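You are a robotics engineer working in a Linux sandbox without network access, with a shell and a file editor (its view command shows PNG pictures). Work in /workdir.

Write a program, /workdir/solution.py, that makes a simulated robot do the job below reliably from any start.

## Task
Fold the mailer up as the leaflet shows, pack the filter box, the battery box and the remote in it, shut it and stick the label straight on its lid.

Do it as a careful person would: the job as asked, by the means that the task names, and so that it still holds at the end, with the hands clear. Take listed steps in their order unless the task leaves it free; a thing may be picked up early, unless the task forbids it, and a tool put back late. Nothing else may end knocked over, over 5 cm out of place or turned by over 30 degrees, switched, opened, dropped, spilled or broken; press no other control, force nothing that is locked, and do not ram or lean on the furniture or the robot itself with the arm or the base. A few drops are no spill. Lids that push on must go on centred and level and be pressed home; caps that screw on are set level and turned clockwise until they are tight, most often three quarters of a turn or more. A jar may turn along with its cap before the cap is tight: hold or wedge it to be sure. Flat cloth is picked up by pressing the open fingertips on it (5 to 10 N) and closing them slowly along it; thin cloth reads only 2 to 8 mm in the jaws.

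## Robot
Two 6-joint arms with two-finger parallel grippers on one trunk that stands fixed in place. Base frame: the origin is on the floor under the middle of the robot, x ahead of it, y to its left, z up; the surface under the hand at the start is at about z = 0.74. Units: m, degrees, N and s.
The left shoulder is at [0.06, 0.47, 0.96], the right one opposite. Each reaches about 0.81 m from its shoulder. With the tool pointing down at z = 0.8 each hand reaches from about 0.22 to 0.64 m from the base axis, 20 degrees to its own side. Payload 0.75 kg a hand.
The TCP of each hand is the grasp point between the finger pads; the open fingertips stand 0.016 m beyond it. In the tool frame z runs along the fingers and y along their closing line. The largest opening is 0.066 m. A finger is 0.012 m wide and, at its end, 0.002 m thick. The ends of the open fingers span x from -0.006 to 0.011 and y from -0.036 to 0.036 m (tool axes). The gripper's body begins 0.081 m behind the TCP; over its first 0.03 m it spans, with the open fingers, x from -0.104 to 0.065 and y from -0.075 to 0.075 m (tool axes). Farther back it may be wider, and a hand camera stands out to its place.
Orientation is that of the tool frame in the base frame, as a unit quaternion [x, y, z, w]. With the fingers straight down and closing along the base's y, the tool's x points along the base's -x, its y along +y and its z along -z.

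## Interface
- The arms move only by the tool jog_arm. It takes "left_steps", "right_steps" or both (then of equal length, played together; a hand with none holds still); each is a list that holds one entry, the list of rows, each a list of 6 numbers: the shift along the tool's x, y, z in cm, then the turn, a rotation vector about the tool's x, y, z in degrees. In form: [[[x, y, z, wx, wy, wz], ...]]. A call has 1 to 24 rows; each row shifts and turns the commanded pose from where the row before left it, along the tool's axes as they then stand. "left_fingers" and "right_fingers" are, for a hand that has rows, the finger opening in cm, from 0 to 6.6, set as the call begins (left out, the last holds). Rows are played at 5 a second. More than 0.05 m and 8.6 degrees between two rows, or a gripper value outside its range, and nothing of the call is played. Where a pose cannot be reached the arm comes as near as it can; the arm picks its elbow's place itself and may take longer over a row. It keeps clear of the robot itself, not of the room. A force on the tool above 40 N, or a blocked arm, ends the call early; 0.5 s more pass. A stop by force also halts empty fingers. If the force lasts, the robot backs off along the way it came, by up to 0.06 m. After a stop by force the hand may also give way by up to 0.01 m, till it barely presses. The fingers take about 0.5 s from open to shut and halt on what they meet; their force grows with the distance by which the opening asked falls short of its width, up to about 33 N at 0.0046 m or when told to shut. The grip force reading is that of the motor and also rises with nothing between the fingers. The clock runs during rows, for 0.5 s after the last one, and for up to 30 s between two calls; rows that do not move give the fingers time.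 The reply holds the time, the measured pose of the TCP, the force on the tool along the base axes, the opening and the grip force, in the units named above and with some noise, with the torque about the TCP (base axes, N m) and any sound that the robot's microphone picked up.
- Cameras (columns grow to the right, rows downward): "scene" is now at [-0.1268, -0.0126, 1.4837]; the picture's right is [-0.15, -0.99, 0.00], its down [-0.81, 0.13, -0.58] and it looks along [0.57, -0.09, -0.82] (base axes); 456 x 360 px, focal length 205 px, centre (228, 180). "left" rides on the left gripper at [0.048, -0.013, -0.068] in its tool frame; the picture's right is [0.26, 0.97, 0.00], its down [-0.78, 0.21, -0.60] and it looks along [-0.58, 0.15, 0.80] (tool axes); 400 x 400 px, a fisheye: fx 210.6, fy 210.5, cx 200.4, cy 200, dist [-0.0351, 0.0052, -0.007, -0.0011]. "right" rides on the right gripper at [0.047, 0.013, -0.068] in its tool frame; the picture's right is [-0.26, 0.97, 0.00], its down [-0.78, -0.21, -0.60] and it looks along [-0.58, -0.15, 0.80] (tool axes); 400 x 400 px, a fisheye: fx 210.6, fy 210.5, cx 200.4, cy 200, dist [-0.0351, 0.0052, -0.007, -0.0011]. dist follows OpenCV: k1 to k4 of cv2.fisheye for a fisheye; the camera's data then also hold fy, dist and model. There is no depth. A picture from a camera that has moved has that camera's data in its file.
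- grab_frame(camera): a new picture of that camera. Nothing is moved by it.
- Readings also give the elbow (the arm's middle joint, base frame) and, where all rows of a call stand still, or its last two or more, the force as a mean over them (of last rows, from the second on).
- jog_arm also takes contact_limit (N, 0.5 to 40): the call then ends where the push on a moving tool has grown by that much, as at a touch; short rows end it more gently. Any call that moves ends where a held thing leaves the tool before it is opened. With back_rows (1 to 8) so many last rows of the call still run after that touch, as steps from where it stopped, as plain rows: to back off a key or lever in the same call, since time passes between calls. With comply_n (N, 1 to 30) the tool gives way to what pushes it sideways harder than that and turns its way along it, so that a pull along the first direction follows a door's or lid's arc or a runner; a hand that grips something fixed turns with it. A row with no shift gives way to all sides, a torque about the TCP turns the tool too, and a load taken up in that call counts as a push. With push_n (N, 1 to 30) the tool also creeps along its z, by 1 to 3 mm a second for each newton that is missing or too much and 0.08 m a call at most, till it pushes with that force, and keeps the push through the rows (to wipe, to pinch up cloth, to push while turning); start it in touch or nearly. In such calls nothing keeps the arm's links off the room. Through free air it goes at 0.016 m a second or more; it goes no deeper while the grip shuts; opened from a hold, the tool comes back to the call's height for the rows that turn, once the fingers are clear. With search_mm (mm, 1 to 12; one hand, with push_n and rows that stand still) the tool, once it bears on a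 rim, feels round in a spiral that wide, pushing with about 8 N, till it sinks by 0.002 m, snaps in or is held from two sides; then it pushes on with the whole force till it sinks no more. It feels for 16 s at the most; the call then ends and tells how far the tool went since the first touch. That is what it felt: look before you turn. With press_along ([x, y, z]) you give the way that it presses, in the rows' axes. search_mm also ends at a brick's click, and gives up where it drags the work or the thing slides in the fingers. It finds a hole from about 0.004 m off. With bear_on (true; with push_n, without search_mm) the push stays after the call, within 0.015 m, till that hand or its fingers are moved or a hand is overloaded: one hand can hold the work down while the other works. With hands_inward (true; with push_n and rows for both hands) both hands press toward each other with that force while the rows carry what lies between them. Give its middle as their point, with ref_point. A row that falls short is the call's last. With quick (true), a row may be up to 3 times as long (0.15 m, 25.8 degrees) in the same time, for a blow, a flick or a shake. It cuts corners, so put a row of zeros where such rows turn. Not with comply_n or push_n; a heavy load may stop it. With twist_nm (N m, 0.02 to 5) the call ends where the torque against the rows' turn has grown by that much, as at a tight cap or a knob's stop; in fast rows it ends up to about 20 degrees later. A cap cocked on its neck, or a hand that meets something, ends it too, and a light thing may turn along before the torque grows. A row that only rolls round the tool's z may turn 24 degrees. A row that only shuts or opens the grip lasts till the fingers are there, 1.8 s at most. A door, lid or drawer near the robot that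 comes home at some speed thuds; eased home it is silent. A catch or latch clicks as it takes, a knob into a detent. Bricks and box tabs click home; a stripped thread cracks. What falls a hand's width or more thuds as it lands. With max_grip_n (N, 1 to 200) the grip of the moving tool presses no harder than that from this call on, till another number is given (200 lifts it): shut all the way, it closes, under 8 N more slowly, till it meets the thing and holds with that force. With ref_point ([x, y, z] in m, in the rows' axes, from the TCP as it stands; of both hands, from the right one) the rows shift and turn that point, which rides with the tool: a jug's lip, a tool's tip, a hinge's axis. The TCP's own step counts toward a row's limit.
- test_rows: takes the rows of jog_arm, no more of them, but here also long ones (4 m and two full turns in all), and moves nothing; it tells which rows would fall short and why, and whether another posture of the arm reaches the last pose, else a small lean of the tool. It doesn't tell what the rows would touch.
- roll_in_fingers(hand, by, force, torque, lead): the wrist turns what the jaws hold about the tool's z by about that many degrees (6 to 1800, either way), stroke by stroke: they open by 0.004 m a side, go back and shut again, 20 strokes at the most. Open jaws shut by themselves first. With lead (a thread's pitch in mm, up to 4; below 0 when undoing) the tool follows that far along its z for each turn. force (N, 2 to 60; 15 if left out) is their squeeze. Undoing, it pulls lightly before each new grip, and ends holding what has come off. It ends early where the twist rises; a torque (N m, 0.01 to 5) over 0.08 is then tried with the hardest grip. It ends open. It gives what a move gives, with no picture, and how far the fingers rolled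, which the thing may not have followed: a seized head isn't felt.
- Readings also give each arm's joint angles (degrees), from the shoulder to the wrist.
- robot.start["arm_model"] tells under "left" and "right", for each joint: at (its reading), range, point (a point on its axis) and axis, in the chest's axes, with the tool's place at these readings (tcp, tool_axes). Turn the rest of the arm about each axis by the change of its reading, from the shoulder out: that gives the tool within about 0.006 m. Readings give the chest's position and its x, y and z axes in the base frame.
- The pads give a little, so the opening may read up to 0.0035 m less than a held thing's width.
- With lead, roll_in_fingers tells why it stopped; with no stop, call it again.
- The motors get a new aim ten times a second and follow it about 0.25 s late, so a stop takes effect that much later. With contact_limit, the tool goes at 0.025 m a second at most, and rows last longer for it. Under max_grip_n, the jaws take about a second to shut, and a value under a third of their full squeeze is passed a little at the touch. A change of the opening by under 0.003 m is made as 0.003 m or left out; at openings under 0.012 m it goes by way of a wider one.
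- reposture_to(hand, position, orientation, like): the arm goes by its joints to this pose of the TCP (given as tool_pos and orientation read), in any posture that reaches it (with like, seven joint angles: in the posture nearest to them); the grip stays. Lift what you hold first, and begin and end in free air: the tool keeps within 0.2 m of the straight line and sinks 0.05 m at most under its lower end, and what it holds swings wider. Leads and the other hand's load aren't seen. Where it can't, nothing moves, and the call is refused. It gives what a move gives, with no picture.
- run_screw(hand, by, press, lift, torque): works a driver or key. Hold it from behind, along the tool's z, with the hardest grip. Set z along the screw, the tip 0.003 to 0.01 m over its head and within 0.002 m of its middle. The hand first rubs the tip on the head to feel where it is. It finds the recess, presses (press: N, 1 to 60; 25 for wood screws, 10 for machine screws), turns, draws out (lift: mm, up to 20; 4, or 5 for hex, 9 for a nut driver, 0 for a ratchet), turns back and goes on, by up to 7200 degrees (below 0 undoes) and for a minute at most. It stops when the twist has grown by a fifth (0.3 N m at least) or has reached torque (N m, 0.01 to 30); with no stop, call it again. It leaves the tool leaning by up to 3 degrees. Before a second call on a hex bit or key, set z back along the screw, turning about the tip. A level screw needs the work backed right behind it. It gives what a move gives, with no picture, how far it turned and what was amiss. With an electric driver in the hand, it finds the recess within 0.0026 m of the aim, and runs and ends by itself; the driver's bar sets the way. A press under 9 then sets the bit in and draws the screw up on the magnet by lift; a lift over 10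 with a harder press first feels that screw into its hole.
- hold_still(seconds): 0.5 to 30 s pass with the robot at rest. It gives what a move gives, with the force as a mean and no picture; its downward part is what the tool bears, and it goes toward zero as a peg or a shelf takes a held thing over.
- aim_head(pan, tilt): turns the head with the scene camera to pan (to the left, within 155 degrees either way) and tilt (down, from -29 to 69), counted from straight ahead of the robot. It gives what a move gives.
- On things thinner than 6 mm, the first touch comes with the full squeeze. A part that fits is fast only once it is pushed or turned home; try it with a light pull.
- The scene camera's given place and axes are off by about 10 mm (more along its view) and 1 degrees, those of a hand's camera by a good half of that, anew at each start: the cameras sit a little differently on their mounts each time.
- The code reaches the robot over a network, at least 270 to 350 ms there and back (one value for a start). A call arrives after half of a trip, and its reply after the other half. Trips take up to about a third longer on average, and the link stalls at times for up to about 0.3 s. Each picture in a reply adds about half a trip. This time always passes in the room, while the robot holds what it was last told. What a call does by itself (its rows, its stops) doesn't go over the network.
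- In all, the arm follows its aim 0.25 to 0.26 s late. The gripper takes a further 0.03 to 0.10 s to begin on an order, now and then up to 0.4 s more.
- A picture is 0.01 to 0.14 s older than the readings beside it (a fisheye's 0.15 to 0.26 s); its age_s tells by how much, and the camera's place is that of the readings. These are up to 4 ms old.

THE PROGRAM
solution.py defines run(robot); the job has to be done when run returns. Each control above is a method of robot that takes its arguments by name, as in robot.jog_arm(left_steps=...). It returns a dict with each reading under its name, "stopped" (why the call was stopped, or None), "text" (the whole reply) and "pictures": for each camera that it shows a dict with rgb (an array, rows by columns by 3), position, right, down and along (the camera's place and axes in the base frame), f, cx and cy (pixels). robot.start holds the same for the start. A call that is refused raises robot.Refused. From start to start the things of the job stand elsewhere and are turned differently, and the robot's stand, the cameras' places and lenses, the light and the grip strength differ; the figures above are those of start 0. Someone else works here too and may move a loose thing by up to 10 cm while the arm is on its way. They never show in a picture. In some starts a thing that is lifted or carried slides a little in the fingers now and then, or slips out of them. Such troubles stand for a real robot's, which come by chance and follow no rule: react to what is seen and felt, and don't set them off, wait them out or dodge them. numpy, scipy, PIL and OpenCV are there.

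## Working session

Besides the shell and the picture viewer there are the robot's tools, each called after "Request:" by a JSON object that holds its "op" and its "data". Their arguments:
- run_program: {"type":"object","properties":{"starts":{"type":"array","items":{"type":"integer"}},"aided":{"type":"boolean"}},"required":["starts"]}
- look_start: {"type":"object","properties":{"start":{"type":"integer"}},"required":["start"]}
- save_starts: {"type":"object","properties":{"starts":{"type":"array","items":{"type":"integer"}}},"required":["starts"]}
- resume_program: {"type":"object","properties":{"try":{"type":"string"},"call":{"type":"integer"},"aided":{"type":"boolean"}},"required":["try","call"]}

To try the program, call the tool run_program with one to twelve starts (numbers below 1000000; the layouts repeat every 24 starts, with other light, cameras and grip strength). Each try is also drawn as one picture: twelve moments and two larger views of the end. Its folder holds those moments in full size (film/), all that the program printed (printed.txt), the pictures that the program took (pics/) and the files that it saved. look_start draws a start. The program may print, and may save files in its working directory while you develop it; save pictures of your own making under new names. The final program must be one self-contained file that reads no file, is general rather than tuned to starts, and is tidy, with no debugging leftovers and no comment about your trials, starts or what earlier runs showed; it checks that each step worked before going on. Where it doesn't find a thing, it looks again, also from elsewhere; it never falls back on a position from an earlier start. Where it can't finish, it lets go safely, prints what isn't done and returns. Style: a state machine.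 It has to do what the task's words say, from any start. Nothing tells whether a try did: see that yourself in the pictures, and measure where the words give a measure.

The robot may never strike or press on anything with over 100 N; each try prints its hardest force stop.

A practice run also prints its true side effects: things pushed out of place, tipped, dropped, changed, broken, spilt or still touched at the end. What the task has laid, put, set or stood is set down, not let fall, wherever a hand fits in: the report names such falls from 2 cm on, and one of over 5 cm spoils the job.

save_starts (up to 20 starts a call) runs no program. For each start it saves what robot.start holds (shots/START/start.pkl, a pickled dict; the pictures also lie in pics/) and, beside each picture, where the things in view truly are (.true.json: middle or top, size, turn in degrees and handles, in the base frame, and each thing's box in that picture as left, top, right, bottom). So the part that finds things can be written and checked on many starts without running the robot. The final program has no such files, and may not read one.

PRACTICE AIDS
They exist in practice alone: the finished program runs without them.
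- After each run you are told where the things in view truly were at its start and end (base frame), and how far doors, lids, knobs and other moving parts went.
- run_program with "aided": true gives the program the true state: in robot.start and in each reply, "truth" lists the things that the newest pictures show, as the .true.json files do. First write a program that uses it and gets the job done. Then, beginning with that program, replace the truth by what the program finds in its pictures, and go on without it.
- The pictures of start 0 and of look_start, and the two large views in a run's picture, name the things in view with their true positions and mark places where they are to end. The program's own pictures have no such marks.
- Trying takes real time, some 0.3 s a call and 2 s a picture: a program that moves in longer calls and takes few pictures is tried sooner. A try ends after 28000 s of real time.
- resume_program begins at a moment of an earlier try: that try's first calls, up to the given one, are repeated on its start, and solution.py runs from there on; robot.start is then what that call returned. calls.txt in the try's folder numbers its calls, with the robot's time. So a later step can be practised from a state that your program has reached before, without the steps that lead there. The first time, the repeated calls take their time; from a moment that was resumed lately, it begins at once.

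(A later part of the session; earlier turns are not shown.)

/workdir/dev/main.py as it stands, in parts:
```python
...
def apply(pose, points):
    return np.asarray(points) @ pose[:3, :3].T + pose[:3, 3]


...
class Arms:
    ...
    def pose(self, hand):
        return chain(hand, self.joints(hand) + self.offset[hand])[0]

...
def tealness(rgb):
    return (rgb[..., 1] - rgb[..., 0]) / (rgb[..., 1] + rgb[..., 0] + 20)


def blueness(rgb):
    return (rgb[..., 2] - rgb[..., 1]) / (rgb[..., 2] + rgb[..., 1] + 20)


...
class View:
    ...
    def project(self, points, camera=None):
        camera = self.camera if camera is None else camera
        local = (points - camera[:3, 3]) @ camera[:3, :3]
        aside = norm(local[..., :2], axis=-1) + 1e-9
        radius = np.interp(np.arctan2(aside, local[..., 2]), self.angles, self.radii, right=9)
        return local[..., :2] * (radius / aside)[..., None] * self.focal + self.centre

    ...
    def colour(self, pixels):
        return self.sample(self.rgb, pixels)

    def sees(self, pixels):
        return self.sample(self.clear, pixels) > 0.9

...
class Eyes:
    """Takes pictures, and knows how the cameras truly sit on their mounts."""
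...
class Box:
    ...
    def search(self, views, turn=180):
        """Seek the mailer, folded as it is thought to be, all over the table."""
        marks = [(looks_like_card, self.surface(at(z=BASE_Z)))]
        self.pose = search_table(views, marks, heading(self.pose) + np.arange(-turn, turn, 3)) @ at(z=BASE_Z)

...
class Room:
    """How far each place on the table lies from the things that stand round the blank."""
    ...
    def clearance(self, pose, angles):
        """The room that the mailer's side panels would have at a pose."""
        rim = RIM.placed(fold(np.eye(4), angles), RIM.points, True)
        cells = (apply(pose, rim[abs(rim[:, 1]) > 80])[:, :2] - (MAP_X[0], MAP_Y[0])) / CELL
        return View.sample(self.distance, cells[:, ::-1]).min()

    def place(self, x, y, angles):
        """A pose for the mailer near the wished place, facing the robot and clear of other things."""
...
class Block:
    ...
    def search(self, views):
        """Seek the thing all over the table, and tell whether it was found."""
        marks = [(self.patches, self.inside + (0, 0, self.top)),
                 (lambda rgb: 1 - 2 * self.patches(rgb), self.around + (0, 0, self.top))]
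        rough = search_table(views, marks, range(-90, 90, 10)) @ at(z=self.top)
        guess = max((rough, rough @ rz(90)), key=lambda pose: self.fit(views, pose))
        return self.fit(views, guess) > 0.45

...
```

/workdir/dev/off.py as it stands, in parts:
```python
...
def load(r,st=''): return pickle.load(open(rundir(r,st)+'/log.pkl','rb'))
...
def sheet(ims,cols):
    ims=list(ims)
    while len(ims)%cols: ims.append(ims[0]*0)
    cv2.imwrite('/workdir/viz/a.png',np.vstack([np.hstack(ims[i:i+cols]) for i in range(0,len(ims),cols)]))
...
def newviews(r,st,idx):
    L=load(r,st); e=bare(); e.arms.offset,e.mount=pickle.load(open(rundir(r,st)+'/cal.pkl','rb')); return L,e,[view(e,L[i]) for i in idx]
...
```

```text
truly, at the start (base frame, m): mailer middle [0.328, -0.081, 0.741], turned -72.0 degrees; filter box middle [0.369, 0.25, 0.756], turned 72.0 degrees; mailer inside top [0.331, -0.08, 0.743], turned -72.0 degrees; battery box middle [0.293, 0.276, 0.756], turned 78.0 degrees; remote middle [0.441, 0.225, 0.756], turned 65.0 degrees; label middle [0.323, -0.501, 0.815], turned -80.0 degrees; mailer left inner wall middle [0.271, 0.099, 0.741], turned to -0.0 degrees (shut 90.0, open 0.0); mailer left wall top middle [0.281, 0.067, 0.741], turned to -0.0 degrees (shut 90.0, open 0.0); mailer left back ear middle [0.373, 0.046, 0.741], turned to 0.0 degrees (shut 90.0, open 0.0); mailer left outer wall middle [0.291, 0.034, 0.741], turned to -0.0 degrees (shut 90.0, open 0.0); mailer right outer wall middle [0.364, -0.195, 0.741], turned to -0.0 degrees (shut 90.0, open 0.0); mailer right front ear middle [0.282, -0.208, 0.741], turned to -0.0 degrees (shut 90.0, open 0.0); mailer front wall middle [0.249, -0.106, 0.741], turned to 0.0 degrees (shut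 90.0, open 0.0); mailer left lid wing middle [0.454, 0.064, 0.741], turned to 0.0 degrees (shut 90.0, open 0.0); mailer right wall top middle [0.375, -0.228, 0.741], turned to -0.0 degrees (shut 90.0, open 0.0); order board middle [0.373, 0.248, 0.744], turned 71.0 degrees
truly, at the end (base frame, m): label middle [0.372, -0.012, 0.804], turned -76.0 degrees; mailer right wall top middle [0.389, -0.082, 0.805], turned to 80.4 degrees (shut 90.0, open 0.0); order board middle [0.373, 0.248, 0.744], turned 71.0 degrees; mailer left wall top middle [0.349, 0.084, 0.805], turned to 87.0 degrees (shut 90.0, open 0.0); mailer right outer wall middle [0.389, -0.085, 0.773], turned to 89.6 degrees (shut 90.0, open 0.0); mailer right inner wall middle [0.388, -0.078, 0.775], turned to 98.9 degrees (shut 90.0, open 0.0); mailer left outer wall middle [0.348, 0.087, 0.773], turned to 89.6 degrees (shut 90.0, open 0.0); mailer left inner wall middle [0.35, 0.08, 0.774], turned to 92.4 degrees (shut 90.0, open 0.0); mailer lid middle [0.369, 0.001, 0.802], turned to 91.5 degrees (shut 90.0, open 0.0); mailer back wall middle [0.418, 0.013, 0.773], turned to 91.1 degrees (shut 90.0, open 0.0); mailer front wall middle [0.318, -0.011, 0.773], turned to 89.2 degrees (shut 90.0, open 0.0); label feeder middle [0.372, -0.492, 0.777], turned -81.0 degrees; mailer leaflet middle [0.761, -0.09, 0.873], turned -84.0 degrees
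truly, parts that move: mailer left inner wall turns from 90 (shut) to 0 (open) degrees: -0 at the start, -0 to 102.3 on the way, 92.4 at the end; mailer left wall top turns from 90 (shut) to 0 (open) degrees: -0 at the start, -0 to 94 on the way, 87 at the end; mailer left back ear turns from 90 (shut) to 0 (open) degrees: 0 at the start, -23.7 to 172 on the way, 89.5 at the end; mailer left outer wall turns from 90 (shut) to 0 (open) degrees: -0 at the start, -0 to 90.7 on the way, 89.6 at the end; mailer right outer wall turns from 90 (shut) to 0 (open) degrees: -0 at the start, -0 to 90.7 on the way, 89.6 at the end; mailer right front ear turns from 90 (shut) to 0 (open) degrees: -0 at the start, -14 to 172 on the way, 89.7 at the end; mailer front wall turns from 90 (shut) to 0 (open) degrees: 0 at the start, 0 to 141.7 on the way, 89.2 at the end; mailer left lid wing turns from 90 (shut) to 0 (open) degrees: 0 at the start, 0 to 156.2 on the way, 91.3 at the end

start 32: the program ran to its end; ended at 1564 s after 733 calls; force stops 0; side effects: none; picture: runs/076_start32/film.png
truly, at the start (base frame, m): mailer middle [0.35, -0.162, 0.741], turned -64.0 degrees; filter box middle [0.411, 0.182, 0.756], turned -105.0 degrees; mailer inside top [0.354, -0.16, 0.743], turned -64.0 degrees; battery box middle [0.488, 0.16, 0.756], turned -98.0 degrees; remote middle [0.337, 0.202, 0.756], turned -111.0 degrees; label middle [0.322, -0.477, 0.815], turned -81.0 degrees; mailer right outer wall middle [0.403, -0.27, 0.741], turned to -0.0 degrees (shut 90.0, open 0.0); mailer back wall middle [0.425, -0.126, 0.741], turned to -0.0 degrees (shut 90.0, open 0.0); mailer front wall middle [0.276, -0.199, 0.741], turned to 0.0 degrees (shut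 90.0, open 0.0); mailer right back ear middle [0.471, -0.223, 0.741], turned to 0.0 degrees (shut 90.0, open 0.0); mailer right front ear middle [0.324, -0.295, 0.741], turned to -0.0 degrees (shut 90.0, open 0.0); mailer right wall top middle [0.418, -0.301, 0.741], turned to -0.0 degrees (shut 90.0, open 0.0); order board middle [0.406, 0.183, 0.744], turned -105.0 degrees; mailer left inner wall middle [0.268, 0.007, 0.741], turned to -0.0 degrees (shut 90.0, open 0.0); mailer right inner wall middle [0.433, -0.332, 0.741], turned to -0.0 degrees (shut 90.0, open 0.0); mailer left outer wall middle [0.298, -0.054, 0.741], turned to -0.0 degrees (shut 90.0, open 0.0)
truly, at the end (base frame, m): label middle [0.372, -0.041, 0.804], turned -75.0 degrees; mailer right wall top middle [0.394, -0.108, 0.805], turned to 80.2 degrees (shut 90.0, open 0.0); order board middle [0.406, 0.183, 0.744], turned -105.0 degrees; mailer left wall top middle [0.35, 0.057, 0.804], turned to 94.7 degrees (shut 90.0, open 0.0); mailer right outer wall middle [0.395, -0.111, 0.773], turned to 89.7 degrees (shut 90.0, open 0.0); mailer right inner wall middle [0.393, -0.104, 0.775], turned to 99.1 degrees (shut 90.0, open 0.0); mailer left outer wall middle [0.349, 0.06, 0.773], turned to 89.6 degrees (shut 90.0, open 0.0); mailer left inner wall middle [0.351, 0.053, 0.773], turned to 84.6 degrees (shut 90.0, open 0.0); mailer lid middle [0.372, -0.025, 0.802], turned to 91.5 degrees (shut 90.0, open 0.0); mailer front wall middle [0.322, -0.039, 0.773], turned to 89.2 degrees (shut 90.0, open 0.0); mailer back wall middle [0.421, -0.012, 0.773], turned to 91.1 degrees (shut 90.0, open 0.0); label feeder middle [0.371, -0.47, 0.777], turned -82.0 degrees
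truly, parts that move: mailer right outer wall turns from 90 (shut) to 0 (open) degrees: -0 at the start, -0 to 90.7 on the way, 89.7 at the end; mailer back wall turns from 90 (shut) to 0 (open) degrees: -0 at the start, -0 to 134.4 on the way, 91.1 at the end; mailer front wall turns from 90 (shut) to 0 (open) degrees: 0 at the start, 0 to 142.2 on the way, 89.2 at the end; mailer right back ear turns from 90 (shut) to 0 (open) degrees: 0 at the start, -0.3 to 172 on the way, 89.9 at the end; mailer right front ear turns from 90 (shut) to 0 (open) degrees: -0 at the start, -15.3 to 172 on the way, 89.8 at the end; mailer right wall top turns from 90 (shut) to 0 (open) degrees: -0 at the start, -0 to 98.7 on the way, 80.2 at the end; mailer left inner wall turns from 90 (shut) to 0 (open) degrees: -0 at the start, -0 to 110.2 on the way, 84.6 at the end; mailer right inner wall turns from 90 (shut) to 0 (open) degrees: -0 at the start, -0 to 110.2 on the way, 99.1 at the end

start 34: the program ran to its end; ended at 1529 s after 677 calls; force stops 0; side effects: none; picture: runs/076_start34/film.png
truly, at the start (base frame, m): mailer middle [0.349, -0.006, 0.741], turned -100.0 degrees; filter box middle [0.429, 0.337, 0.756], turned -110.0 degrees; mailer inside top [0.353, -0.006, 0.743], turned -100.0 degrees; battery box middle [0.504, 0.309, 0.756], turned -103.0 degrees; remote middle [0.357, 0.364, 0.756], turned -116.0 degrees; label middle [0.375, -0.331, 0.815], turned -122.0 degrees; mailer back wall middle [0.431, -0.02, 0.741], turned to -0.0 degrees (shut 90.0, open 0.0); mailer front wall middle [0.268, 0.009, 0.741], turned to 0.0 degrees (shut 90.0, open 0.0); mailer right outer wall middle [0.328, -0.124, 0.741], turned to -0.0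 degrees (shut 90.0, open 0.0); mailer right back ear middle [0.411, -0.126, 0.741], turned to 0.0 degrees (shut 90.0, open 0.0); mailer right front ear middle [0.25, -0.097, 0.741], turned to -0.0 degrees (shut 90.0, open 0.0); mailer right wall top middle [0.322, -0.158, 0.741], turned to -0.0 degrees (shut 90.0, open 0.0); mailer left outer wall middle [0.37, 0.113, 0.741], turned to -0.0 degrees (shut 90.0, open 0.0); mailer left back ear middle [0.448, 0.086, 0.741], turned to 0.0 degrees (shut 90.0, open 0.0); mailer left front ear middle [0.288, 0.115, 0.741], turned to -0.0 degrees (shut 90.0, open 0.0); mailer lid middle [0.511, -0.034, 0.741], turned to -0.0 degrees (shut 90.0, open 0.0)
truly, at the end (base frame, m): label middle [0.363, 0.002, 0.804], turned -75.0 degrees; mailer right wall top middle [0.382, -0.067, 0.805], turned to 80.3 degrees (shut 90.0, open 0.0); mailer left wall top middle [0.338, 0.098, 0.804], turned to 94.7 degrees (shut 90.0, open 0.0); mailer right outer wall middle [0.383, -0.07, 0.773], turned to 89.6 degrees (shut 90.0, open 0.0); mailer right inner wall middle [0.381, -0.063, 0.775], turned to 98.9 degrees (shut 90.0, open 0.0); order board middle [0.424, 0.339, 0.744], turned -110.0 degrees; label feeder middle [0.416, -0.356, 0.777], turned -122.0 degrees; mailer left outer wall middle [0.337, 0.101, 0.773], turned to 89.6 degrees (shut 90.0, open 0.0); mailer left lid wing middle [0.342, 0.089, 0.779], turned to 93.4 degrees (shut 90.0, open 0.0); mailer left inner wall middle [0.339, 0.094, 0.773], turned to 84.6 degrees (shut 90.0, open 0.0); mailer lid middle [0.36, 0.016, 0.802], turned to 91.5 degrees (shut 90.0, open 0.0); mailer back wall middle [0.409, 0.029, 0.773], turned to 91.2 degrees (shut 90.0, open 0.0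); mailer front wall middle [0.31, 0.003, 0.773], turned to 89.2 degrees (shut 90.0, open 0.0); mailer leaflet middle [0.765, -0.051, 0.873], turned -88.0 degrees
truly, parts that move: mailer back wall turns from 90 (shut) to 0 (open) degrees: -0 at the start, -0 to 139.7 on the way, 91.2 at the end; mailer front wall turns from 90 (shut) to 0 (open) degrees: 0 at the start, 0 to 139.7 on the way, 89.2 at the end; mailer right outer wall turns from 90 (shut) to 0 (open) degrees: -0 at the start, -0 to 90.7 on the way, 89.6 at the end; mailer right back ear turns from 90 (shut) to 0 (open) degrees: 0 at the start, -1.3 to 172 on the way, 89.6 at the end; mailer right front ear turns from 90 (shut) to 0 (open) degrees: -0 at the start, -9.9 to 172 on the way, 89.6 at the end; mailer right wall top turns from 90 (shut) to 0 (open) degrees: -0 at the start, -0 to 98.9 on the way, 80.3 at the end; mailer left outer wall turns from 90 (shut) to 0 (open) degrees: -0 at the start, -0 to 90.7 on the way, 89.6 at the end; mailer left back ear turns from 90 (shut) to 0 (open) degrees: 0 at the start, -23.5 to 172 on the way, 89.5 at the end

start 36: the program ran to its end; ended at 1419 s after 656 calls; force stops 0; side effects: none; picture: runs/076_start36/film.png
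truly, at the start (base frame, m): mailer middle [0.272, -0.047, 0.741], turned -97.0 degrees; filter box middle [0.377, 0.32, 0.756], turned 69.0 degrees; mailer inside top [0.276, -0.048, 0.743], turned -97.0 degrees; battery box middle [0.303, 0.349, 0.756], turned 76.0 degrees; remote middle [0.449, 0.292, 0.756], turned 63.0 degrees; label middle [0.323, -0.321, 0.815], turned -75.0 degrees; mailer back wall middle [0.354, -0.058, 0.741], turned to -0.0 degrees (shut 90.0, open 0.0); mailer right back ear middle [0.339, -0.165, 0.741], turned to 0.0 degrees (shut 90.0, open 0.0); order board middle [0.382, 0.318, 0.744], turned 69.0 degrees; mailer lid middle [0.435, -0.069, 0.741], turned to -0.0 degrees (shut 90.0, open 0.0); mailer right lid wing middle [0.422, -0.168, 0.741], turned to 0.0 degrees (shut 90.0, open 0.0); mailer right outer wall middle [0.256, -0.166, 0.741], turned to -0.0 degrees (shut 90.0, open 0.0); mailer left back ear middle [0.366, 0.049, 0.741], turned to 0.0 degrees (shut 90.0, open 0.0); mailer left lid wing middle [0.448, 0.03, 0.741], turned to 0.0 degrees (shut 90.0, open 0.0); mailer right wall top middle [0.252, -0.201, 0.741], turned to -0.0 degrees (shut 90.0, open 0.0); mailer left outer wall middle [0.287, 0.072, 0.741], turned to -0.0 degrees (shut 90.0, open 0.0)
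truly, at the end (base frame, m): label middle [0.38, -0.013, 0.804], turned -76.0 degrees; label feeder middle [0.37, -0.309, 0.777], turned -76.0 degrees; mailer right wall top middle [0.398, -0.084, 0.805], turned to 79.8 degrees (shut 90.0, open 0.0); mailer left wall top middle [0.357, 0.081, 0.805], turned to 79.9 degrees (shut 90.0, open 0.0); mailer right outer wall middle [0.399, -0.087, 0.773], turned to 89.7 degrees (shut 90.0, open 0.0); order board middle [0.382, 0.319, 0.744], turned 69.0 degrees; mailer right inner wall middle [0.398, -0.08, 0.775], turned to 99.4 degrees (shut 90.0, open 0.0); mailer left outer wall middle [0.356, 0.084, 0.773], turned to 89.6 degrees (shut 90.0, open 0.0); mailer left inner wall middle [0.358, 0.077, 0.775], turned to 99.3 degrees (shut 90.0, open 0.0); mailer lid middle [0.378, -0.001, 0.802], turned to 91.5 degrees (shut 90.0, open 0.0); mailer back wall middle [0.427, 0.011, 0.773], turned to 91.1 degrees (shut 90.0, open 0.0); mailer front wall middle [0.327, -0.014, 0.773], turned to 89.2 degrees (shut 90.0, open 0.0); mailer leaflet middle [0.767, -0.036, 0.873], turned -93.0 degrees
truly, parts that move: mailer back wall turns from 90 (shut) to 0 (open) degrees: -0 at the start, -0 to 138.1 on the way, 91.1 at the end; mailer right back ear turns from 90 (shut) to 0 (open) degrees: 0 at the start, -1.2 to 172 on the way, 89.7 at the end; mailer lid turns from 90 (shut) to 0 (open) degrees: -0 at the start, -1 to 91.5 on the way, 91.5 at the end; mailer right lid wing turns from 90 (shut) to 0 (open) degrees: 0 at the start, 0 to 172 on the way, 103.2 at the end; mailer right outer wall turns from 90 (shut) to 0 (open) degrees: -0 at the start, -0 to 90.4 on the way, 89.7 at the end; mailer left back ear turns from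 90 (shut) to 0 (open) degrees: 0 at the start, -22.6 to 172 on the way, 89.6 at the end; mailer left lid wing turns from 90 (shut) to 0 (open) degrees: 0 at the start, 0 to 156.4 on the way, 91.5 at the end; mailer right wall top turns from 90 (shut) to 0 (open) degrees: -0 at the start, -0.1 to 98 on the way, 79.8 at the end

start 37: the program ran to its end; ended at 295 s after 124 calls; force stops 0; side effects: none; picture: runs/076_start37/film.png
truly, at the start (base frame, m): mailer middle [0.351, -0.056, 0.741], turned -53.0 degrees; filter box middle [0.434, 0.244, 0.756], turned 97.0 degrees; mailer inside top [0.354, -0.054, 0.743], turned -53.0 degrees; battery box middle [0.355, 0.234, 0.756], turned 104.0 degrees; remote middle [0.51, 0.253, 0.756], turned 91.0 degrees; label middle [0.34, -0.462, 0.815], turned -106.0 degrees; mailer front wall middle [0.284, -0.106, 0.741], turned to 0.0 degrees (shut 90.0, open 0.0); mailer right front ear middle [0.35, -0.191, 0.741], turned to -0.0 degrees (shut 90.0, open 0.0); mailer right outer wall middle [0.423, -0.152, 0.741], turned to -0.0 degrees (shut 90.0, open 0.0); mailer back wall middle [0.417, -0.006, 0.741], turned to -0.0 degrees (shut 90.0, open 0.0); mailer right wall top middle [0.444, -0.18, 0.741], turned to -0.0 degrees (shut 90.0, open 0.0); mailer right back ear middle [0.48, -0.093, 0.741], turned to 0.0 degrees (shut 90.0, open 0.0); mailer left front ear middle [0.221, -0.019, 0.741], turned to -0.0 degrees (shut 90.0, open 0.0); mailer left outer wall middle [0.279, 0.04, 0.741], turned to -0.0 degrees (shut 90.0, open 0.0); mailer left back ear middle [0.351, 0.079, 0.741], turned to 0.0 degrees (shut 90.0, open 0.0); mailer right inner wall middle [0.464, -0.207, 0.741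], turned to -0.0 degrees (shut 90.0, open 0.0)
truly, at the end (base frame, m): mailer middle [0.372, -0.057, 0.742], turned -73.0 degrees; filter box middle [0.46, 0.254, 0.756], turned 102.0 degrees; mailer inside top [0.376, -0.056, 0.743], turned -73.0 degrees; battery box middle [0.382, 0.238, 0.756], turned 109.0 degrees; remote middle [0.535, 0.269, 0.756], turned 95.0 degrees; label middle [0.34, -0.462, 0.815], turned -106.0 degrees; mailer right inner wall middle [0.426, -0.238, 0.742], turned to -0.0 degrees (shut 90.0, open 0.0); mailer right wall top middle [0.417, -0.206, 0.742], turned to 0.1 degrees (shut 90.0, open 0.0); mailer left inner wall middle [0.318, 0.124, 0.742], turned to 0.4 degrees (shut 90.0, open 0.0); mailer left back ear middle [0.419, 0.069, 0.742], turned to 0.0 degrees (shut 90.0, open 0.0); order board middle [0.467, 0.256, 0.744], turned 102.0 degrees; mailer right outer wall middle [0.407, -0.172, 0.742], turned to -0.0 degrees (shut 90.0, open 0.0); mailer left wall top middle [0.327, 0.091, 0.742], turned to 0.5 degrees (shut 90.0, open 0.0); mailer right front ear middle [0.325, -0.184, 0.742], turned to 0.0 degrees (shut 90.0, open 0.0); mailer left lid wing middle [0.5, 0.086, 0.742], turned to 0.0 degrees (shut 90.0, open 0.0); mailer left outer wall middle [0.337, 0.058, 0.742], turned to 0.1 degrees (shut 90.0, open 0.0)
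truly, parts that move: mailer front wall turns from 90 (shut) to 0 (open) degrees: 0 at the start, 0 to 0 on the way, 0 at the end; mailer right front ear turns from 90 (shut) to 0 (open) degrees: -0 at the start, -0 to -0 on the way, 0 at the end; mailer right outer wall turns from 90 (shut) to 0 (open) degrees: -0 at the start, -0 to -0 on the way, -0 at the end; mailer back wall turns from 90 (shut) to 0 (open) degrees: -0 at the start, -0 to -0 on the way, -0 at the end; mailer right wall top turns from 90 (shut) to 0 (open) degrees: -0 at the start, -0 to 0.1 on the way, 0.1 at the end; mailer right back ear turns from 90 (shut) to 0 (open) degrees: 0 at the start, 0 to 0 on the way, 0 at the end; mailer left front ear turns from 90 (shut) to 0 (open) degrees: -0 at the start, -0 to -0 on the way, 0 at the end; mailer left outer wall turns from 90 (shut) to 0 (open) degrees: -0 at the start, -0 to 0.1 on the way, 0.1 at the end

start 38: the program ran to its end; ended at 325 s after 129 calls; force stops 0; side effects: none; picture: runs/076_start38/film.png
truly, at the start (base frame, m): mailer middle [0.35, -0.061, 0.741], turned -71.0 degrees; filter box middle [0.363, 0.312, 0.756], turned -104.0 degrees; mailer inside top [0.354, -0.06, 0.743], turned -71.0 degrees; battery box middle [0.44, 0.293, 0.756], turned -97.0 degrees; remote middle [0.288, 0.331, 0.756], turned -110.0 degrees; label middle [0.325, -0.332, 0.815], turned -107.0 degrees; order board middle [0.358, 0.313, 0.744], turned -104.0 degrees; mailer left inner wall middle [0.29, 0.118, 0.741], turned to -0.0 degrees (shut 90.0, open 0.0); mailer left wall top middle [0.301, 0.086, 0.741], turned to -0.0 degrees (shut 90.0, open 0.0); mailer left back ear middle [0.393, 0.067, 0.741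], turned to 0.0 degrees (shut 90.0, open 0.0); mailer left lid wing middle [0.474, 0.086, 0.741], turned to 0.0 degrees (shut 90.0, open 0.0); mailer left outer wall middle [0.312, 0.053, 0.741], turned to -0.0 degrees (shut 90.0, open 0.0); mailer front wall middle [0.272, -0.087, 0.741], turned to 0.0 degrees (shut 90.0, open 0.0); mailer right outer wall middle [0.389, -0.175, 0.741], turned to -0.0 degrees (shut 90.0, open 0.0); mailer right front ear middle [0.307, -0.189, 0.741], turned to -0.0 degrees (shut 90.0, open 0.0); mailer right wall top middle [0.4, -0.208, 0.741], turned to -0.0 degrees (shut 90.0, open 0.0)
truly, at the end (base frame, m): mailer middle [0.395, -0.001, 0.742], turned -92.0 degrees; filter box middle [0.363, 0.312, 0.756], turned -104.0 degrees; mailer inside top [0.399, -0.001, 0.743], turned -92.0 degrees; battery box middle [0.44, 0.293, 0.756], turned -97.0 degrees; remote middle [0.288, 0.331, 0.756], turned -110.0 degrees; label middle [0.325, -0.332, 0.815], turned -107.0 degrees; mailer right wall top middle [0.39, -0.156, 0.742], turned to 0.0 degrees (shut 90.0, open 0.0); mailer right inner wall middle [0.389, -0.19, 0.742], turned to 0.0 degrees (shut 90.0, open 0.0); mailer right outer wall middle [0.391, -0.121, 0.742], turned to 0.1 degrees (shut 90.0, open 0.0); mailer right back ear middle [0.473, -0.111, 0.742], turned to 0.0 degrees (shut 90.0, open 0.0); order board middle [0.358, 0.313, 0.744], turned -104.0 degrees; mailer left inner wall middle [0.401, 0.187, 0.742], turned to -0.0 degrees (shut 90.0, open 0.0); mailer right front ear middle [0.31, -0.106, 0.742], turned to 0.0 degrees (shut 90.0, open 0.0); mailer left wall top middle [0.4, 0.153, 0.742], turned to 0.0 degrees (shut 90.0, open 0.0); mailer right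 lid wing middle [0.556, -0.107, 0.742], turned to 0.0 degrees (shut 90.0, open 0.0); label feeder middle [0.371, -0.346, 0.777], turned -107.0 degrees
truly, parts that move: mailer left inner wall turns from 90 (shut) to 0 (open) degrees: -0 at the start, -0 to -0 on the way, -0 at the end; mailer left wall top turns from 90 (shut) to 0 (open) degrees: -0 at the start, -0 to -0 on the way, 0 at the end; mailer left back ear turns from 90 (shut) to 0 (open) degrees: 0 at the start, 0 to 0 on the way, 0 at the end; mailer left lid wing turns from 90 (shut) to 0 (open) degrees: 0 at the start, 0 to 0 on the way, 0 at the end; mailer left outer wall turns from 90 (shut) to 0 (open) degrees: -0 at the start, -0 to -0 on the way, 0 at the end; mailer front wall turns from 90 (shut) to 0 (open) degrees: 0 at the start, 0 to 0.1 on the way, 0.1 at the end; mailer right outer wall turns from 90 (shut) to 0 (open) degrees: -0 at the start, -0 to 0.1 on the way, 0.1 at the end; mailer right front ear turns from 90 (shut) to 0 (open) degrees: -0 at the start, -0 to -0 on the way, 0 at the end

start 41: the program ran to its end; ended at 1595 s after 747 calls; force stops 1, the hardest at 47 N; side effects: none; picture: runs/076_start41/film.png
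truly, at the start (base frame, m): mailer middle [0.328, -0.048, 0.741], turned -72.0 degrees; filter box middle [0.407, 0.234, 0.756], turned -96.0 degrees; mailer inside top [0.332, -0.047, 0.743], turned -72.0 degrees; battery box middle [0.487, 0.225, 0.756], turned -90.0 degrees; remote middle [0.331, 0.243, 0.756], turned -103.0 degrees; label middle [0.379, -0.434, 0.815], turned -94.0 degrees; mailer right outer wall middle [0.366, -0.162, 0.741], turned to -0.0 degrees (shut 90.0, open 0.0); mailer left inner wall middle [0.268, 0.131, 0.741], turned to -0.0 degrees (shut 90.0, open 0.0); mailer front wall middle [0.25, -0.074, 0.741], turned to 0.0 degrees (shut 90.0, open 0.0); mailer right front ear middle [0.285, -0.176, 0.741], turned to -0.0 degrees (shut 90.0, open 0.0); mailer left wall top middle [0.279, 0.099, 0.741], turned to -0.0 degrees (shut 90.0, open 0.0); mailer back wall middle [0.407, -0.022, 0.741], turned to -0.0 degrees (shut 90.0, open 0.0); mailer right wall top middle [0.377, -0.195, 0.741], turned to -0.0 degrees (shut 90.0, open 0.0); mailer right back ear middle [0.44, -0.124, 0.741], turned to 0.0 degrees (shut 90.0, open 0.0); mailer left outer wall middle [0.29, 0.066, 0.741], turned to -0.0 degrees (shut 90.0, open 0.0); mailer left back ear middle [0.372, 0.08, 0.741], turned to 0.0 degrees (shut 90.0, open 0.0)
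truly, at the end (base frame, m): label middle [0.38, -0.016, 0.804], turned -76.0 degrees; mailer right wall top middle [0.397, -0.083, 0.805], turned to 82.0 degrees (shut 90.0, open 0.0); order board middle [0.402, 0.235, 0.744], turned -97.0 degrees; mailer left wall top middle [0.356, 0.082, 0.805], turned to 80.7 degrees (shut 90.0, open 0.0); mailer right outer wall middle [0.398, -0.087, 0.773], turned to 89.6 degrees (shut 90.0, open 0.0); mailer right inner wall middle [0.396, -0.08, 0.775], turned to 97.3 degrees (shut 90.0, open 0.0); mailer left outer wall middle [0.355, 0.085, 0.773], turned to 89.6 degrees (shut 90.0, open 0.0); mailer left inner wall middle [0.357, 0.078, 0.775], turned to 98.6 degrees (shut 90.0, open 0.0); mailer lid middle [0.377, -0.001, 0.802], turned to 91.5 degrees (shut 90.0, open 0.0); label feeder middle [0.428, -0.437, 0.777], turned -94.0 degrees; mailer back wall middle [0.426, 0.012, 0.773], turned to 91.1 degrees (shut 90.0, open 0.0); mailer front wall middle [0.326, -0.013, 0.773], turned to 89.2 degrees (shut 90.0, open 0.0); mailer leaflet middle [0.776, -0.038, 0.873], turned -88.0 degrees
truly, parts that move: mailer right outer wall turns from 90 (shut) to 0 (open) degrees: -0 at the start, -0 to 90.7 on the way, 89.6 at the end; mailer left inner wall turns from 90 (shut) to 0 (open) degrees: -0 at the start, -0 to 110.3 on the way, 98.6 at the end; mailer front wall turns from 90 (shut) to 0 (open) degrees: 0 at the start, 0 to 142.6 on the way, 89.2 at the end; mailer right front ear turns from 90 (shut) to 0 (open) degrees: -0 at the start, -16.5 to 172 on the way, 89.5 at the end; mailer left wall top turns from 90 (shut) to 0 (open) degrees: -0 at the start, -0 to 95.3 on the way, 80.7 at the end; mailer back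 wall turns from 90 (shut) to 0 (open) degrees: -0 at the start, -0 to 138.2 on the way, 91.1 at the end; mailer right wall top turns from 90 (shut) to 0 (open) degrees: -0 at the start, -0 to 98.9 on the way, 82 at the end; mailer right back ear turns from 90 (shut) to 0 (open) degrees: 0 at the start, -1.2 to 172 on the way, 89.5 at the end

start 42: the program ran to its end; ended at 1509 s after 694 calls; force stops 0; side effects: none; picture: runs/076_start42/film.png
truly, at the start (base frame, m): mailer middle [0.354, -0.057, 0.741], turned -74.0 degrees; filter box middle [0.398, 0.3, 0.756], turned 48.0 degrees; mailer inside top [0.357, -0.055, 0.743], turned -74.0 degrees; battery box middle [0.339, 0.354, 0.756], turned 55.0 degrees; remote middle [0.455, 0.249, 0.756], turned 42.0 degrees; label middle [0.317, -0.408, 0.815], turned -83.0 degrees; order board middle [0.402, 0.297, 0.744], turned 48.0 degrees; mailer left inner wall middle [0.301, 0.125, 0.741], turned to -0.0 degrees (shut 90.0, open 0.0); mailer left wall top middle [0.311, 0.092, 0.741], turned to -0.0 degrees (shut 90.0, open 0.0); mailer left back ear middle [0.402, 0.069, 0.741], turned to 0.0 degrees (shut 90.0, open 0.0); mailer front wall middle [0.274, -0.08, 0.741], turned to 0.0 degrees (shut 90.0, open 0.0); mailer right outer wall middle [0.387, -0.172, 0.741], turned to -0.0 degrees (shut 90.0, open 0.0); mailer left outer wall middle [0.32, 0.059, 0.741], turned to -0.0 degrees (shut 90.0, open 0.0); mailer back wall middle [0.434, -0.034, 0.741], turned to -0.0 degrees (shut 90.0, open 0.0); mailer right front ear middle [0.305, -0.183, 0.741], turned to -0.0 degrees (shut 90.0, open 0.0); mailer left lid wing middle [0.484, 0.085, 0.741], turned to 0.0 degrees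 (shut 90.0, open 0.0)
truly, at the end (base frame, m): label middle [0.39, 0.0, 0.804], turned -78.0 degrees; mailer right wall top middle [0.405, -0.071, 0.805], turned to 80.0 degrees (shut 90.0, open 0.0); order board middle [0.401, 0.297, 0.744], turned 48.0 degrees; mailer left wall top middle [0.37, 0.096, 0.804], turned to 94.4 degrees (shut 90.0, open 0.0); mailer right outer wall middle [0.406, -0.074, 0.773], turned to 89.6 degrees (shut 90.0, open 0.0); mailer right inner wall middle [0.404, -0.067, 0.775], turned to 99.3 degrees (shut 90.0, open 0.0); mailer left outer wall middle [0.369, 0.099, 0.773], turned to 89.6 degrees (shut 90.0, open 0.0); mailer left lid wing middle [0.373, 0.087, 0.779], turned to 92.1 degrees (shut 90.0, open 0.0); mailer left inner wall middle [0.371, 0.092, 0.773], turned to 84.9 degrees (shut 90.0, open 0.0); label feeder middle [0.365, -0.402, 0.777], turned -84.0 degrees; mailer lid middle [0.388, 0.012, 0.802], turned to 91.5 degrees (shut 90.0, open 0.0); mailer back wall middle [0.437, 0.023, 0.773], turned to 91.2 degrees (shut 90.0, open 0.0); mailer front wall middle [0.337, 0.002, 0.773], turned to 89.2 degrees (shut 90.0, open 0.0); mailer leaflet middle [0.787, -0.042, 0.873], turned -73.0 degrees
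truly, parts that move: mailer left inner wall turns from 90 (shut) to 0 (open) degrees: -0 at the start, -0 to 110.2 on the way, 84.9 at the end; mailer left wall top turns from 90 (shut) to 0 (open) degrees: -0 at the start, -0 to 96.5 on the way, 94.4 at the end; mailer left back ear turns from 90 (shut) to 0 (open) degrees: 0 at the start, -22.6 to 172 on the way, 89.5 at the end; mailer front wall turns from 90 (shut) to 0 (open) degrees: 0 at the start, 0 to 143.3 on the way, 89.2 at the end; mailer right outer wall turns from 90 (shut) to 0 (open) degrees: -0 at the start, -0 to 90.7 on the way, 89.6 at the end; mailer left outer wall turns from 90 (shut) to 0 (open) degrees: -0 at the start, -0 to 90.7 on the way, 89.6 at the end; mailer back wall turns from 90 (shut) to 0 (open) degrees: -0 at the start, -0 to 138.7 on the way, 91.2 at the end; mailer right front ear turns from 90 (shut) to 0 (open) degrees: -0 at the start, -18.6 to 172 on the way, 89.5 at the end

start 45: the program ran to its end; ended at 1553 s after 743 calls; force stops 0; side effects: none; picture: runs/076_start45/film.png
truly, at the start (base frame, m): mailer middle [0.301, -0.033, 0.741], turned -125.0 degrees; filter box middle [0.402, 0.295, 0.756], turned 59.0 degrees; mailer inside top [0.305, -0.036, 0.743], turned -125.0 degrees; battery box middle [0.334, 0.337, 0.756], turned 66.0 degrees; remote middle [0.468, 0.256, 0.756], turned 53.0 degrees; label middle [0.323, -0.404, 0.815], turned -125.0 degrees; mailer back wall middle [0.369, -0.081, 0.741], turned to -0.0 degrees (shut 90.0, open 0.0); mailer lid middle [0.435, -0.129, 0.741], turned to -0.0 degrees (shut 90.0, open 0.0); mailer left inner wall middle [0.411, 0.121, 0.741], turned to -0.0 degrees (shut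 90.0, open 0.0); mailer right back ear middle [0.305, -0.168, 0.741], turned to 0.0 degrees (shut 90.0, open 0.0); order board middle [0.406, 0.293, 0.744], turned 59.0 degrees; mailer left wall top middle [0.391, 0.093, 0.741], turned to -0.0 degrees (shut 90.0, open 0.0); mailer left back ear middle [0.43, 0.007, 0.741], turned to 0.0 degrees (shut 90.0, open 0.0); mailer left front ear middle [0.297, 0.102, 0.741], turned to -0.0 degrees (shut 90.0, open 0.0); mailer right outer wall middle [0.232, -0.131, 0.741], turned to -0.0 degrees (shut 90.0, open 0.0); mailer right lid wing middle [0.377, -0.21, 0.741], turned to 0.0 degrees (shut 90.0, open 0.0)
truly, at the end (base frame, m): label middle [0.386, -0.007, 0.804], turned -74.0 degrees; mailer right wall top middle [0.404, -0.079, 0.805], turned to 79.8 degrees (shut 90.0, open 0.0); order board middle [0.406, 0.293, 0.744], turned 59.0 degrees; mailer left wall top middle [0.358, 0.085, 0.805], turned to 81.0 degrees (shut 90.0, open 0.0); mailer right outer wall middle [0.405, -0.082, 0.773], turned to 89.7 degrees (shut 90.0, open 0.0); mailer right inner wall middle [0.403, -0.075, 0.775], turned to 99.5 degrees (shut 90.0, open 0.0); mailer left outer wall middle [0.357, 0.088, 0.773], turned to 89.6 degrees (shut 90.0, open 0.0); mailer left inner wall middle [0.359, 0.081, 0.775], turned to 98.2 degrees (shut 90.0, open 0.0); mailer lid middle [0.381, 0.003, 0.802], turned to 91.5 degrees (shut 90.0, open 0.0); label feeder middle [0.364, -0.431, 0.777], turned -126.0 degrees; mailer back wall middle [0.43, 0.017, 0.773], turned to 91.1 degrees (shut 90.0, open 0.0); mailer front wall middle [0.331, -0.011, 0.773], turned to 89.2 degrees (shut 90.0, open 0.0); mailer leaflet middle [0.744, -0.013, 0.873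], turned -78.0 degrees
truly, parts that move: mailer back wall turns from 90 (shut) to 0 (open) degrees: -0 at the start, -0 to 139.7 on the way, 91.1 at the end; mailer lid turns from 90 (shut) to 0 (open) degrees: -0 at the start, -3.2 to 91.5 on the way, 91.5 at the end; mailer left inner wall turns from 90 (shut) to 0 (open) degrees: -0 at the start, -0 to 103.4 on the way, 98.2 at the end; mailer right back ear turns from 90 (shut) to 0 (open) degrees: 0 at the start, -1.2 to 172 on the way, 89.9 at the end; mailer left wall top turns from 90 (shut) to 0 (open) degrees: -0 at the start, -0 to 90.3 on the way, 81 at the end; mailer left back ear turns from 90 (shut) to 0 (open) degrees: 0 at the start, -23.6 to 172 on the way, 89.5 at the end; mailer left front ear turns from 90 (shut) to 0 (open) degrees: -0 at the start, -24.5 to 172 on the way, 89.5 at the end; mailer right outer wall turns from 90 (shut) to 0 (open) degrees: -0 at the start, -0.1 to 90.6 on the way, 89.7 at the end
```

```bash
cd /workdir; grep -E "^(Trying|Standing|EXC|   !)" runs/076_start*/out.txt | grep -v -e click -e "roll_side.*held thing" | sed 's/runs.076_start//; s/.out.txt//' | cut -c1-190; tail -qn1 runs/076_start*/out.txt
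```

```text
24:Trying to raise the left wall: the left outer panel did not stay folded.
26:Trying to lift the front wall: the front panel did not stay folded.
30:   ! lift_front_wall stopped in row 2 (left hand): the force on the tool passed its limit at 40 N (the readings are from after the stop); the commanded pose is now the measured one
30:Trying to lift the front wall: an arm was stopped: stopped in row 2 (left hand): the force on the tool passed its limit at 40 N (the readings are from after the stop); the commanded pose 
30:   ! pick_up stopped in row 11 (left hand): the held thing left the tool; the commanded pose is now the measured one
30:Trying to pack the battery box: the battery box slipped out of the fingers.
32:Trying to lift the front wall: the front panel did not stay folded.
34:Trying to pick up the battery box: the battery box has been moved.
34:   ! shut_lid stopped in row 22 (right hand): the held thing left the tool; the commanded pose is now the measured one
36:   ! shut_lid stopped in row 23 (right hand): the held thing left the tool; the commanded pose is now the measured one
37:Trying to square the blank: the blank did not follow the fingers.
37:Trying to square the blank: the blank did not follow the fingers.
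37:Trying to square the blank: the blank did not follow the fingers.
38:Trying to lift the front wall: the mailer has been moved.
38:Trying to lift the front wall: the mailer has been moved.
38:Trying to lift the front wall: the mailer has been moved.
41:   ! shut_lid stopped in row 17 (right hand): the force on the tool passed its limit at 47 N (the readings are from after the stop); the commanded pose is now the measured one
41:Trying to shut the lid: an arm was stopped: stopped in row 17 (right hand): the force on the tool passed its limit at 47 N (the readings are from after the stop); the commanded pose is no
41:   ! shut_lid stopped in row 9 (right hand): the held thing left the tool; the commanded pose is now the measured one
42:Trying to find the blank: the cameras could not be calibrated.
42:   ! shut_lid stopped in row 23 (right hand): the held thing left the tool; the commanded pose is now the measured one
45:Trying to square the blank: the blank did not follow the fingers.
== end call 681 t1479
== end call 685 t1480
== end call 670 t1479
== end call 721 t1606
== end call 733 t1562
== end call 677 t1527
== end call 656 t1417
== end call 124 t293
== end call 129 t323
== end call 747 t1594
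== end call 694 t1507
== end call 743 t1552
```

```bash
cd /workdir; for s in 37 38; do echo S$s; cut -c1-130 runs/076_start$s/out.txt | head -22; done; for s in 26 30 32; do echo S$s; grep -A14 "== lift the front" runs/076_start$s/out.txt | cut -c1-110 | head -14; done; echo; grep -A7 "== square" runs/076_start45/out.txt | cut -c1-100 | head -8
```

```text
S37
== find the blank call 2 t2
== square the blank call 40 t97
20 square_blank (347,-57,37) a98 e(-4,-1,-0)
23 square_blank (361,-53,21) a98 e(-3,-0,-1)
Trying to square the blank: the blank did not follow the fingers.
26  (361,-54,22) a98 e(-3,-1,-0)
== square the blank call 68 t167
29 square_blank (360,-54,22) a98 e(-4,-1,-0)
32 square_blank (363,-52,19) a98 e(-3,0,-0)
Trying to square the blank: the blank did not follow the fingers.
35  (363,-52,19) a98 e(-3,0,-0)
== square the blank call 96 t230
38 square_blank (362,-52,19) a98 e(-4,-0,-0)
41 square_blank (369,-57,17) a98 e(-3,-0,-0)
Trying to square the blank: the blank did not follow the fingers.
44  (369,-58,17) a98 e(-3,-1,-0)
== end call 124 t293
S38
== find the blank call 2 t2
== square the blank call 40 t94
20 square_blank (354,-60,19) a88 e(4,1,-0)
20 square_blank (353,-60,19) a88 e(3,1,-0)
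23 square_blank (400,-20,0) a88 e(4,2,0)
23 square_blank (400,-20,0) a88 e(4,2,0)
== lift the front wall call 60 t150
26 lift_front_wall/press/approach (399,-20,0) a87 e(3,2,0)
26 lift_front_wall/press/approach (399,-20,0) a88 e(3,2,0)
29 lift_front_wall/approach (398,-19,0) a83 e(2,3,0)
29 lift_front_wall/approach (433,47,-37) a89 e(37,69,-37)
Trying to lift the front wall: the mailer has been moved.
32  (424,54,-37) a71 e(29,68,-36)
32  (398,-12,-1) a88 e(3,2,0)
32  (398,-12,-1) a88 e(3,2,0)
== lift the front wall call 83 t207
35 lift_front_wall/press/approach (397,-11,-1) a87 e(2,3,0)
35 lift_front_wall/press/approach (397,-11,-1) a87 e(2,3,0)
38 lift_front_wall/approach (397,-12,-0) a83 e(2,2,1)
38 lift_front_wall/approach (431,53,-38) a90 e(36,67,-37)
Trying to lift the front wall: the mailer has been moved.
41  (423,59,-37) a71 e(28,66,-36)
S26
== lift the front wall call 60 t152
26 lift_front_wall/press/approach (395,-21,4) a99 e(5,-1,-0)
29 lift_front_wall/approach (395,-21,4) a98 e(5,0,-0)
   right gap 65.0
   right gap 65.0
32 lift_front_wall/confirm (396,-20,5) a99 e(5,0,-0) front=11
32 lift_front_wall/confirm (396,-20,5) a99 e(5,0,-0)
Trying to lift the front wall: the front panel did not stay folded.
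35  (397,-20,4) a99 e(6,-0,-1)
35  (397,-20,4) a99 e(6,0,-1)
== lift the front wall call 99 t250
== fold the front wall call 99 t250
38 fold_front_wall/press/approach (397,-21,5) a99 e(6,-1,-0)
41 fold_front_wall/approach (397,-21,5) a99 e(5,0,-0)
S30
== lift the front wall call 60 t157
26 lift_front_wall/press/approach (390,-73,4) a98 e(3,-4,-1)
29 lift_front_wall/approach (389,-74,5) a95 e(2,-5,-0)
   right gap 65.3
   right gap 65.3
   ! lift_front_wall stopped in row 2 (left hand): the force on the tool passed its limit at 40 N (the reading
Trying to lift the front wall: an arm was stopped: stopped in row 2 (left hand): the force on the tool passed 
32  (391,-67,5) a98 e(3,-4,-1) front=12
32  (391,-67,5) a98 e(3,-4,-1)
== lift the front wall call 96 t248
== fold the front wall call 96 t248
35 fold_front_wall/press/approach (391,-67,5) a98 e(3,-4,-1)
38 fold_front_wall/approach (391,-68,6) a97 e(3,-5,-0)
   gaps 0.0 65.9 d [ 1  0 -1] [-6  3  4]
S32
== lift the front wall call 59 t150
26 lift_front_wall/press/approach (393,-135,3) a98 e(-3,-6,-1)
29 lift_front_wall/approach (393,-134,3) a98 e(-3,-4,-1)
   right gap 50.2
   right gap 50.4
32 lift_front_wall/confirm (406,-127,10) a98 e(-4,-5,-0)
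32 lift_front_wall/confirm (406,-127,10) a98 e(-4,-5,-0)
Trying to lift the front wall: the front panel did not stay folded.
35  (407,-127,10) a98 e(-3,-5,-0)
35  (407,-127,10) a98 e(-3,-5,-0)
== lift the front wall call 98 t248
38 lift_front_wall/press/approach (407,-127,10) a98 e(-3,-5,-0)
41 lift_front_wall/approach (407,-127,9) a98 e(-3,-5,-2)
   right gap 60.1

== square the blank call 40 t94
20 square_blank (300,-34,-36) a98 e(-1,-1,-1)
23 square_blank (366,-42,-17) a97 e(-2,-1,-0)
Trying to square the blank: the blank did not follow the fingers.
26  (366,-42,-17) a97 e(-2,-1,-0)
== square the blank call 69 t163
29 square_blank (366,-43,-17) a98 e(-2,-2,-0)
32 square_blank (374,-46,-12) a97 e(-1,-0,-1)
```

```bash
cd /workdir; dev/py <<'E'
ims=[]
for st in (37,38,42):
    L,e,V=newviews(76,st,range(18))
    b=Box(); b.search(V); b.fit(V[3:6],())
    R=Room(V,b)
    im=np.clip(128+R.distance*4,0,255).astype(np.uint8); im=np.dstack([im]*3); im[R.distance<0]=(0,0,160)
    g=R.place(400,-20,{})
    for P,c in ((b.pose,(0,160,0)),(g,(255,0,0))):
        for p in apply(P,RIM.points[~RIM.creased]): im[int((p[0]-50)/5),int((p[1]+700)/5)]=c
    print(st,b.pose[:2,3],g[:2,3],R.clearance(g,{}))
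    ims.append(cv2.resize(im[::-1,::-1][10:,40:240],(500,350),interpolation=cv2.INTER_NEAREST))
for st in (37,38,42):
    L=load(76,st); ims.append(cv2.resize(np.ascontiguousarray(L[3]['rgb'][20:230,50:350,::-1]),(500,350)))
sheet(ims,3)
E
```

```text
37 [347.76 -56.81] [400. -52.] 13.368702
38 [353.64 -59.07] [400. -20.] 37.321953
42 [344.51 -56.21] [400. -56.] 12.03125
```

View /workdir/viz/a.png

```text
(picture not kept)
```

```bash
cd /workdir
dev/py <<'E'
for r,sts in ((74,(3,4,5,7,9,11,15,16,19,20,22,23)),(76,(24,25,26,30,32,34,36,37,38,41,42,45))):
  for st in sts:
    L,e,V=newviews(r,st,range(18)); m=L[17]['truth']['mailer']; P=[p['box'] for p in L if 'box' in p][0]['pose']
    o=f'{st:2d}'
    for c in Eyes.CAMERAS:
        out=[]
        for pts in (RIM.points-10*RIM.outward,(RIM.points+12*RIM.outward)[~RIM.creased]):
            out.append(np.vstack([v.colour(u)[v.sees(u)] for v in V if v.name==c for u in [v.project(apply(P,pts))]]))
        a,b=(np.median(x,axis=0) for x in out)
        o+=f' | G{a[1]:3.0f},{b[1]:3.0f} t{tealness(a):.2f},{tealness(b):5.2f} b{blueness(a):5.2f},{blueness(b):5.2f}'
    lf=[p['truth']['mailer leaflet'] for p in L if 'mailer leaflet' in p['truth']]
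    print(o, (1000*np.subtract(lf[-1]['centre'],lf[0]['centre'])).round()[:2])
E
```

```text
 3 | G149,168 t0.30, 0.10 b 0.01, 0.05 | G136,158 t0.29, 0.09 b-0.02, 0.02 | G140,155 t0.32, 0.11 b 0.01, 0.05 [0. 0.]Traceback (most recent call last):
  File "<stdin>", line 13, in <module>
IndexError: list index out of range
```

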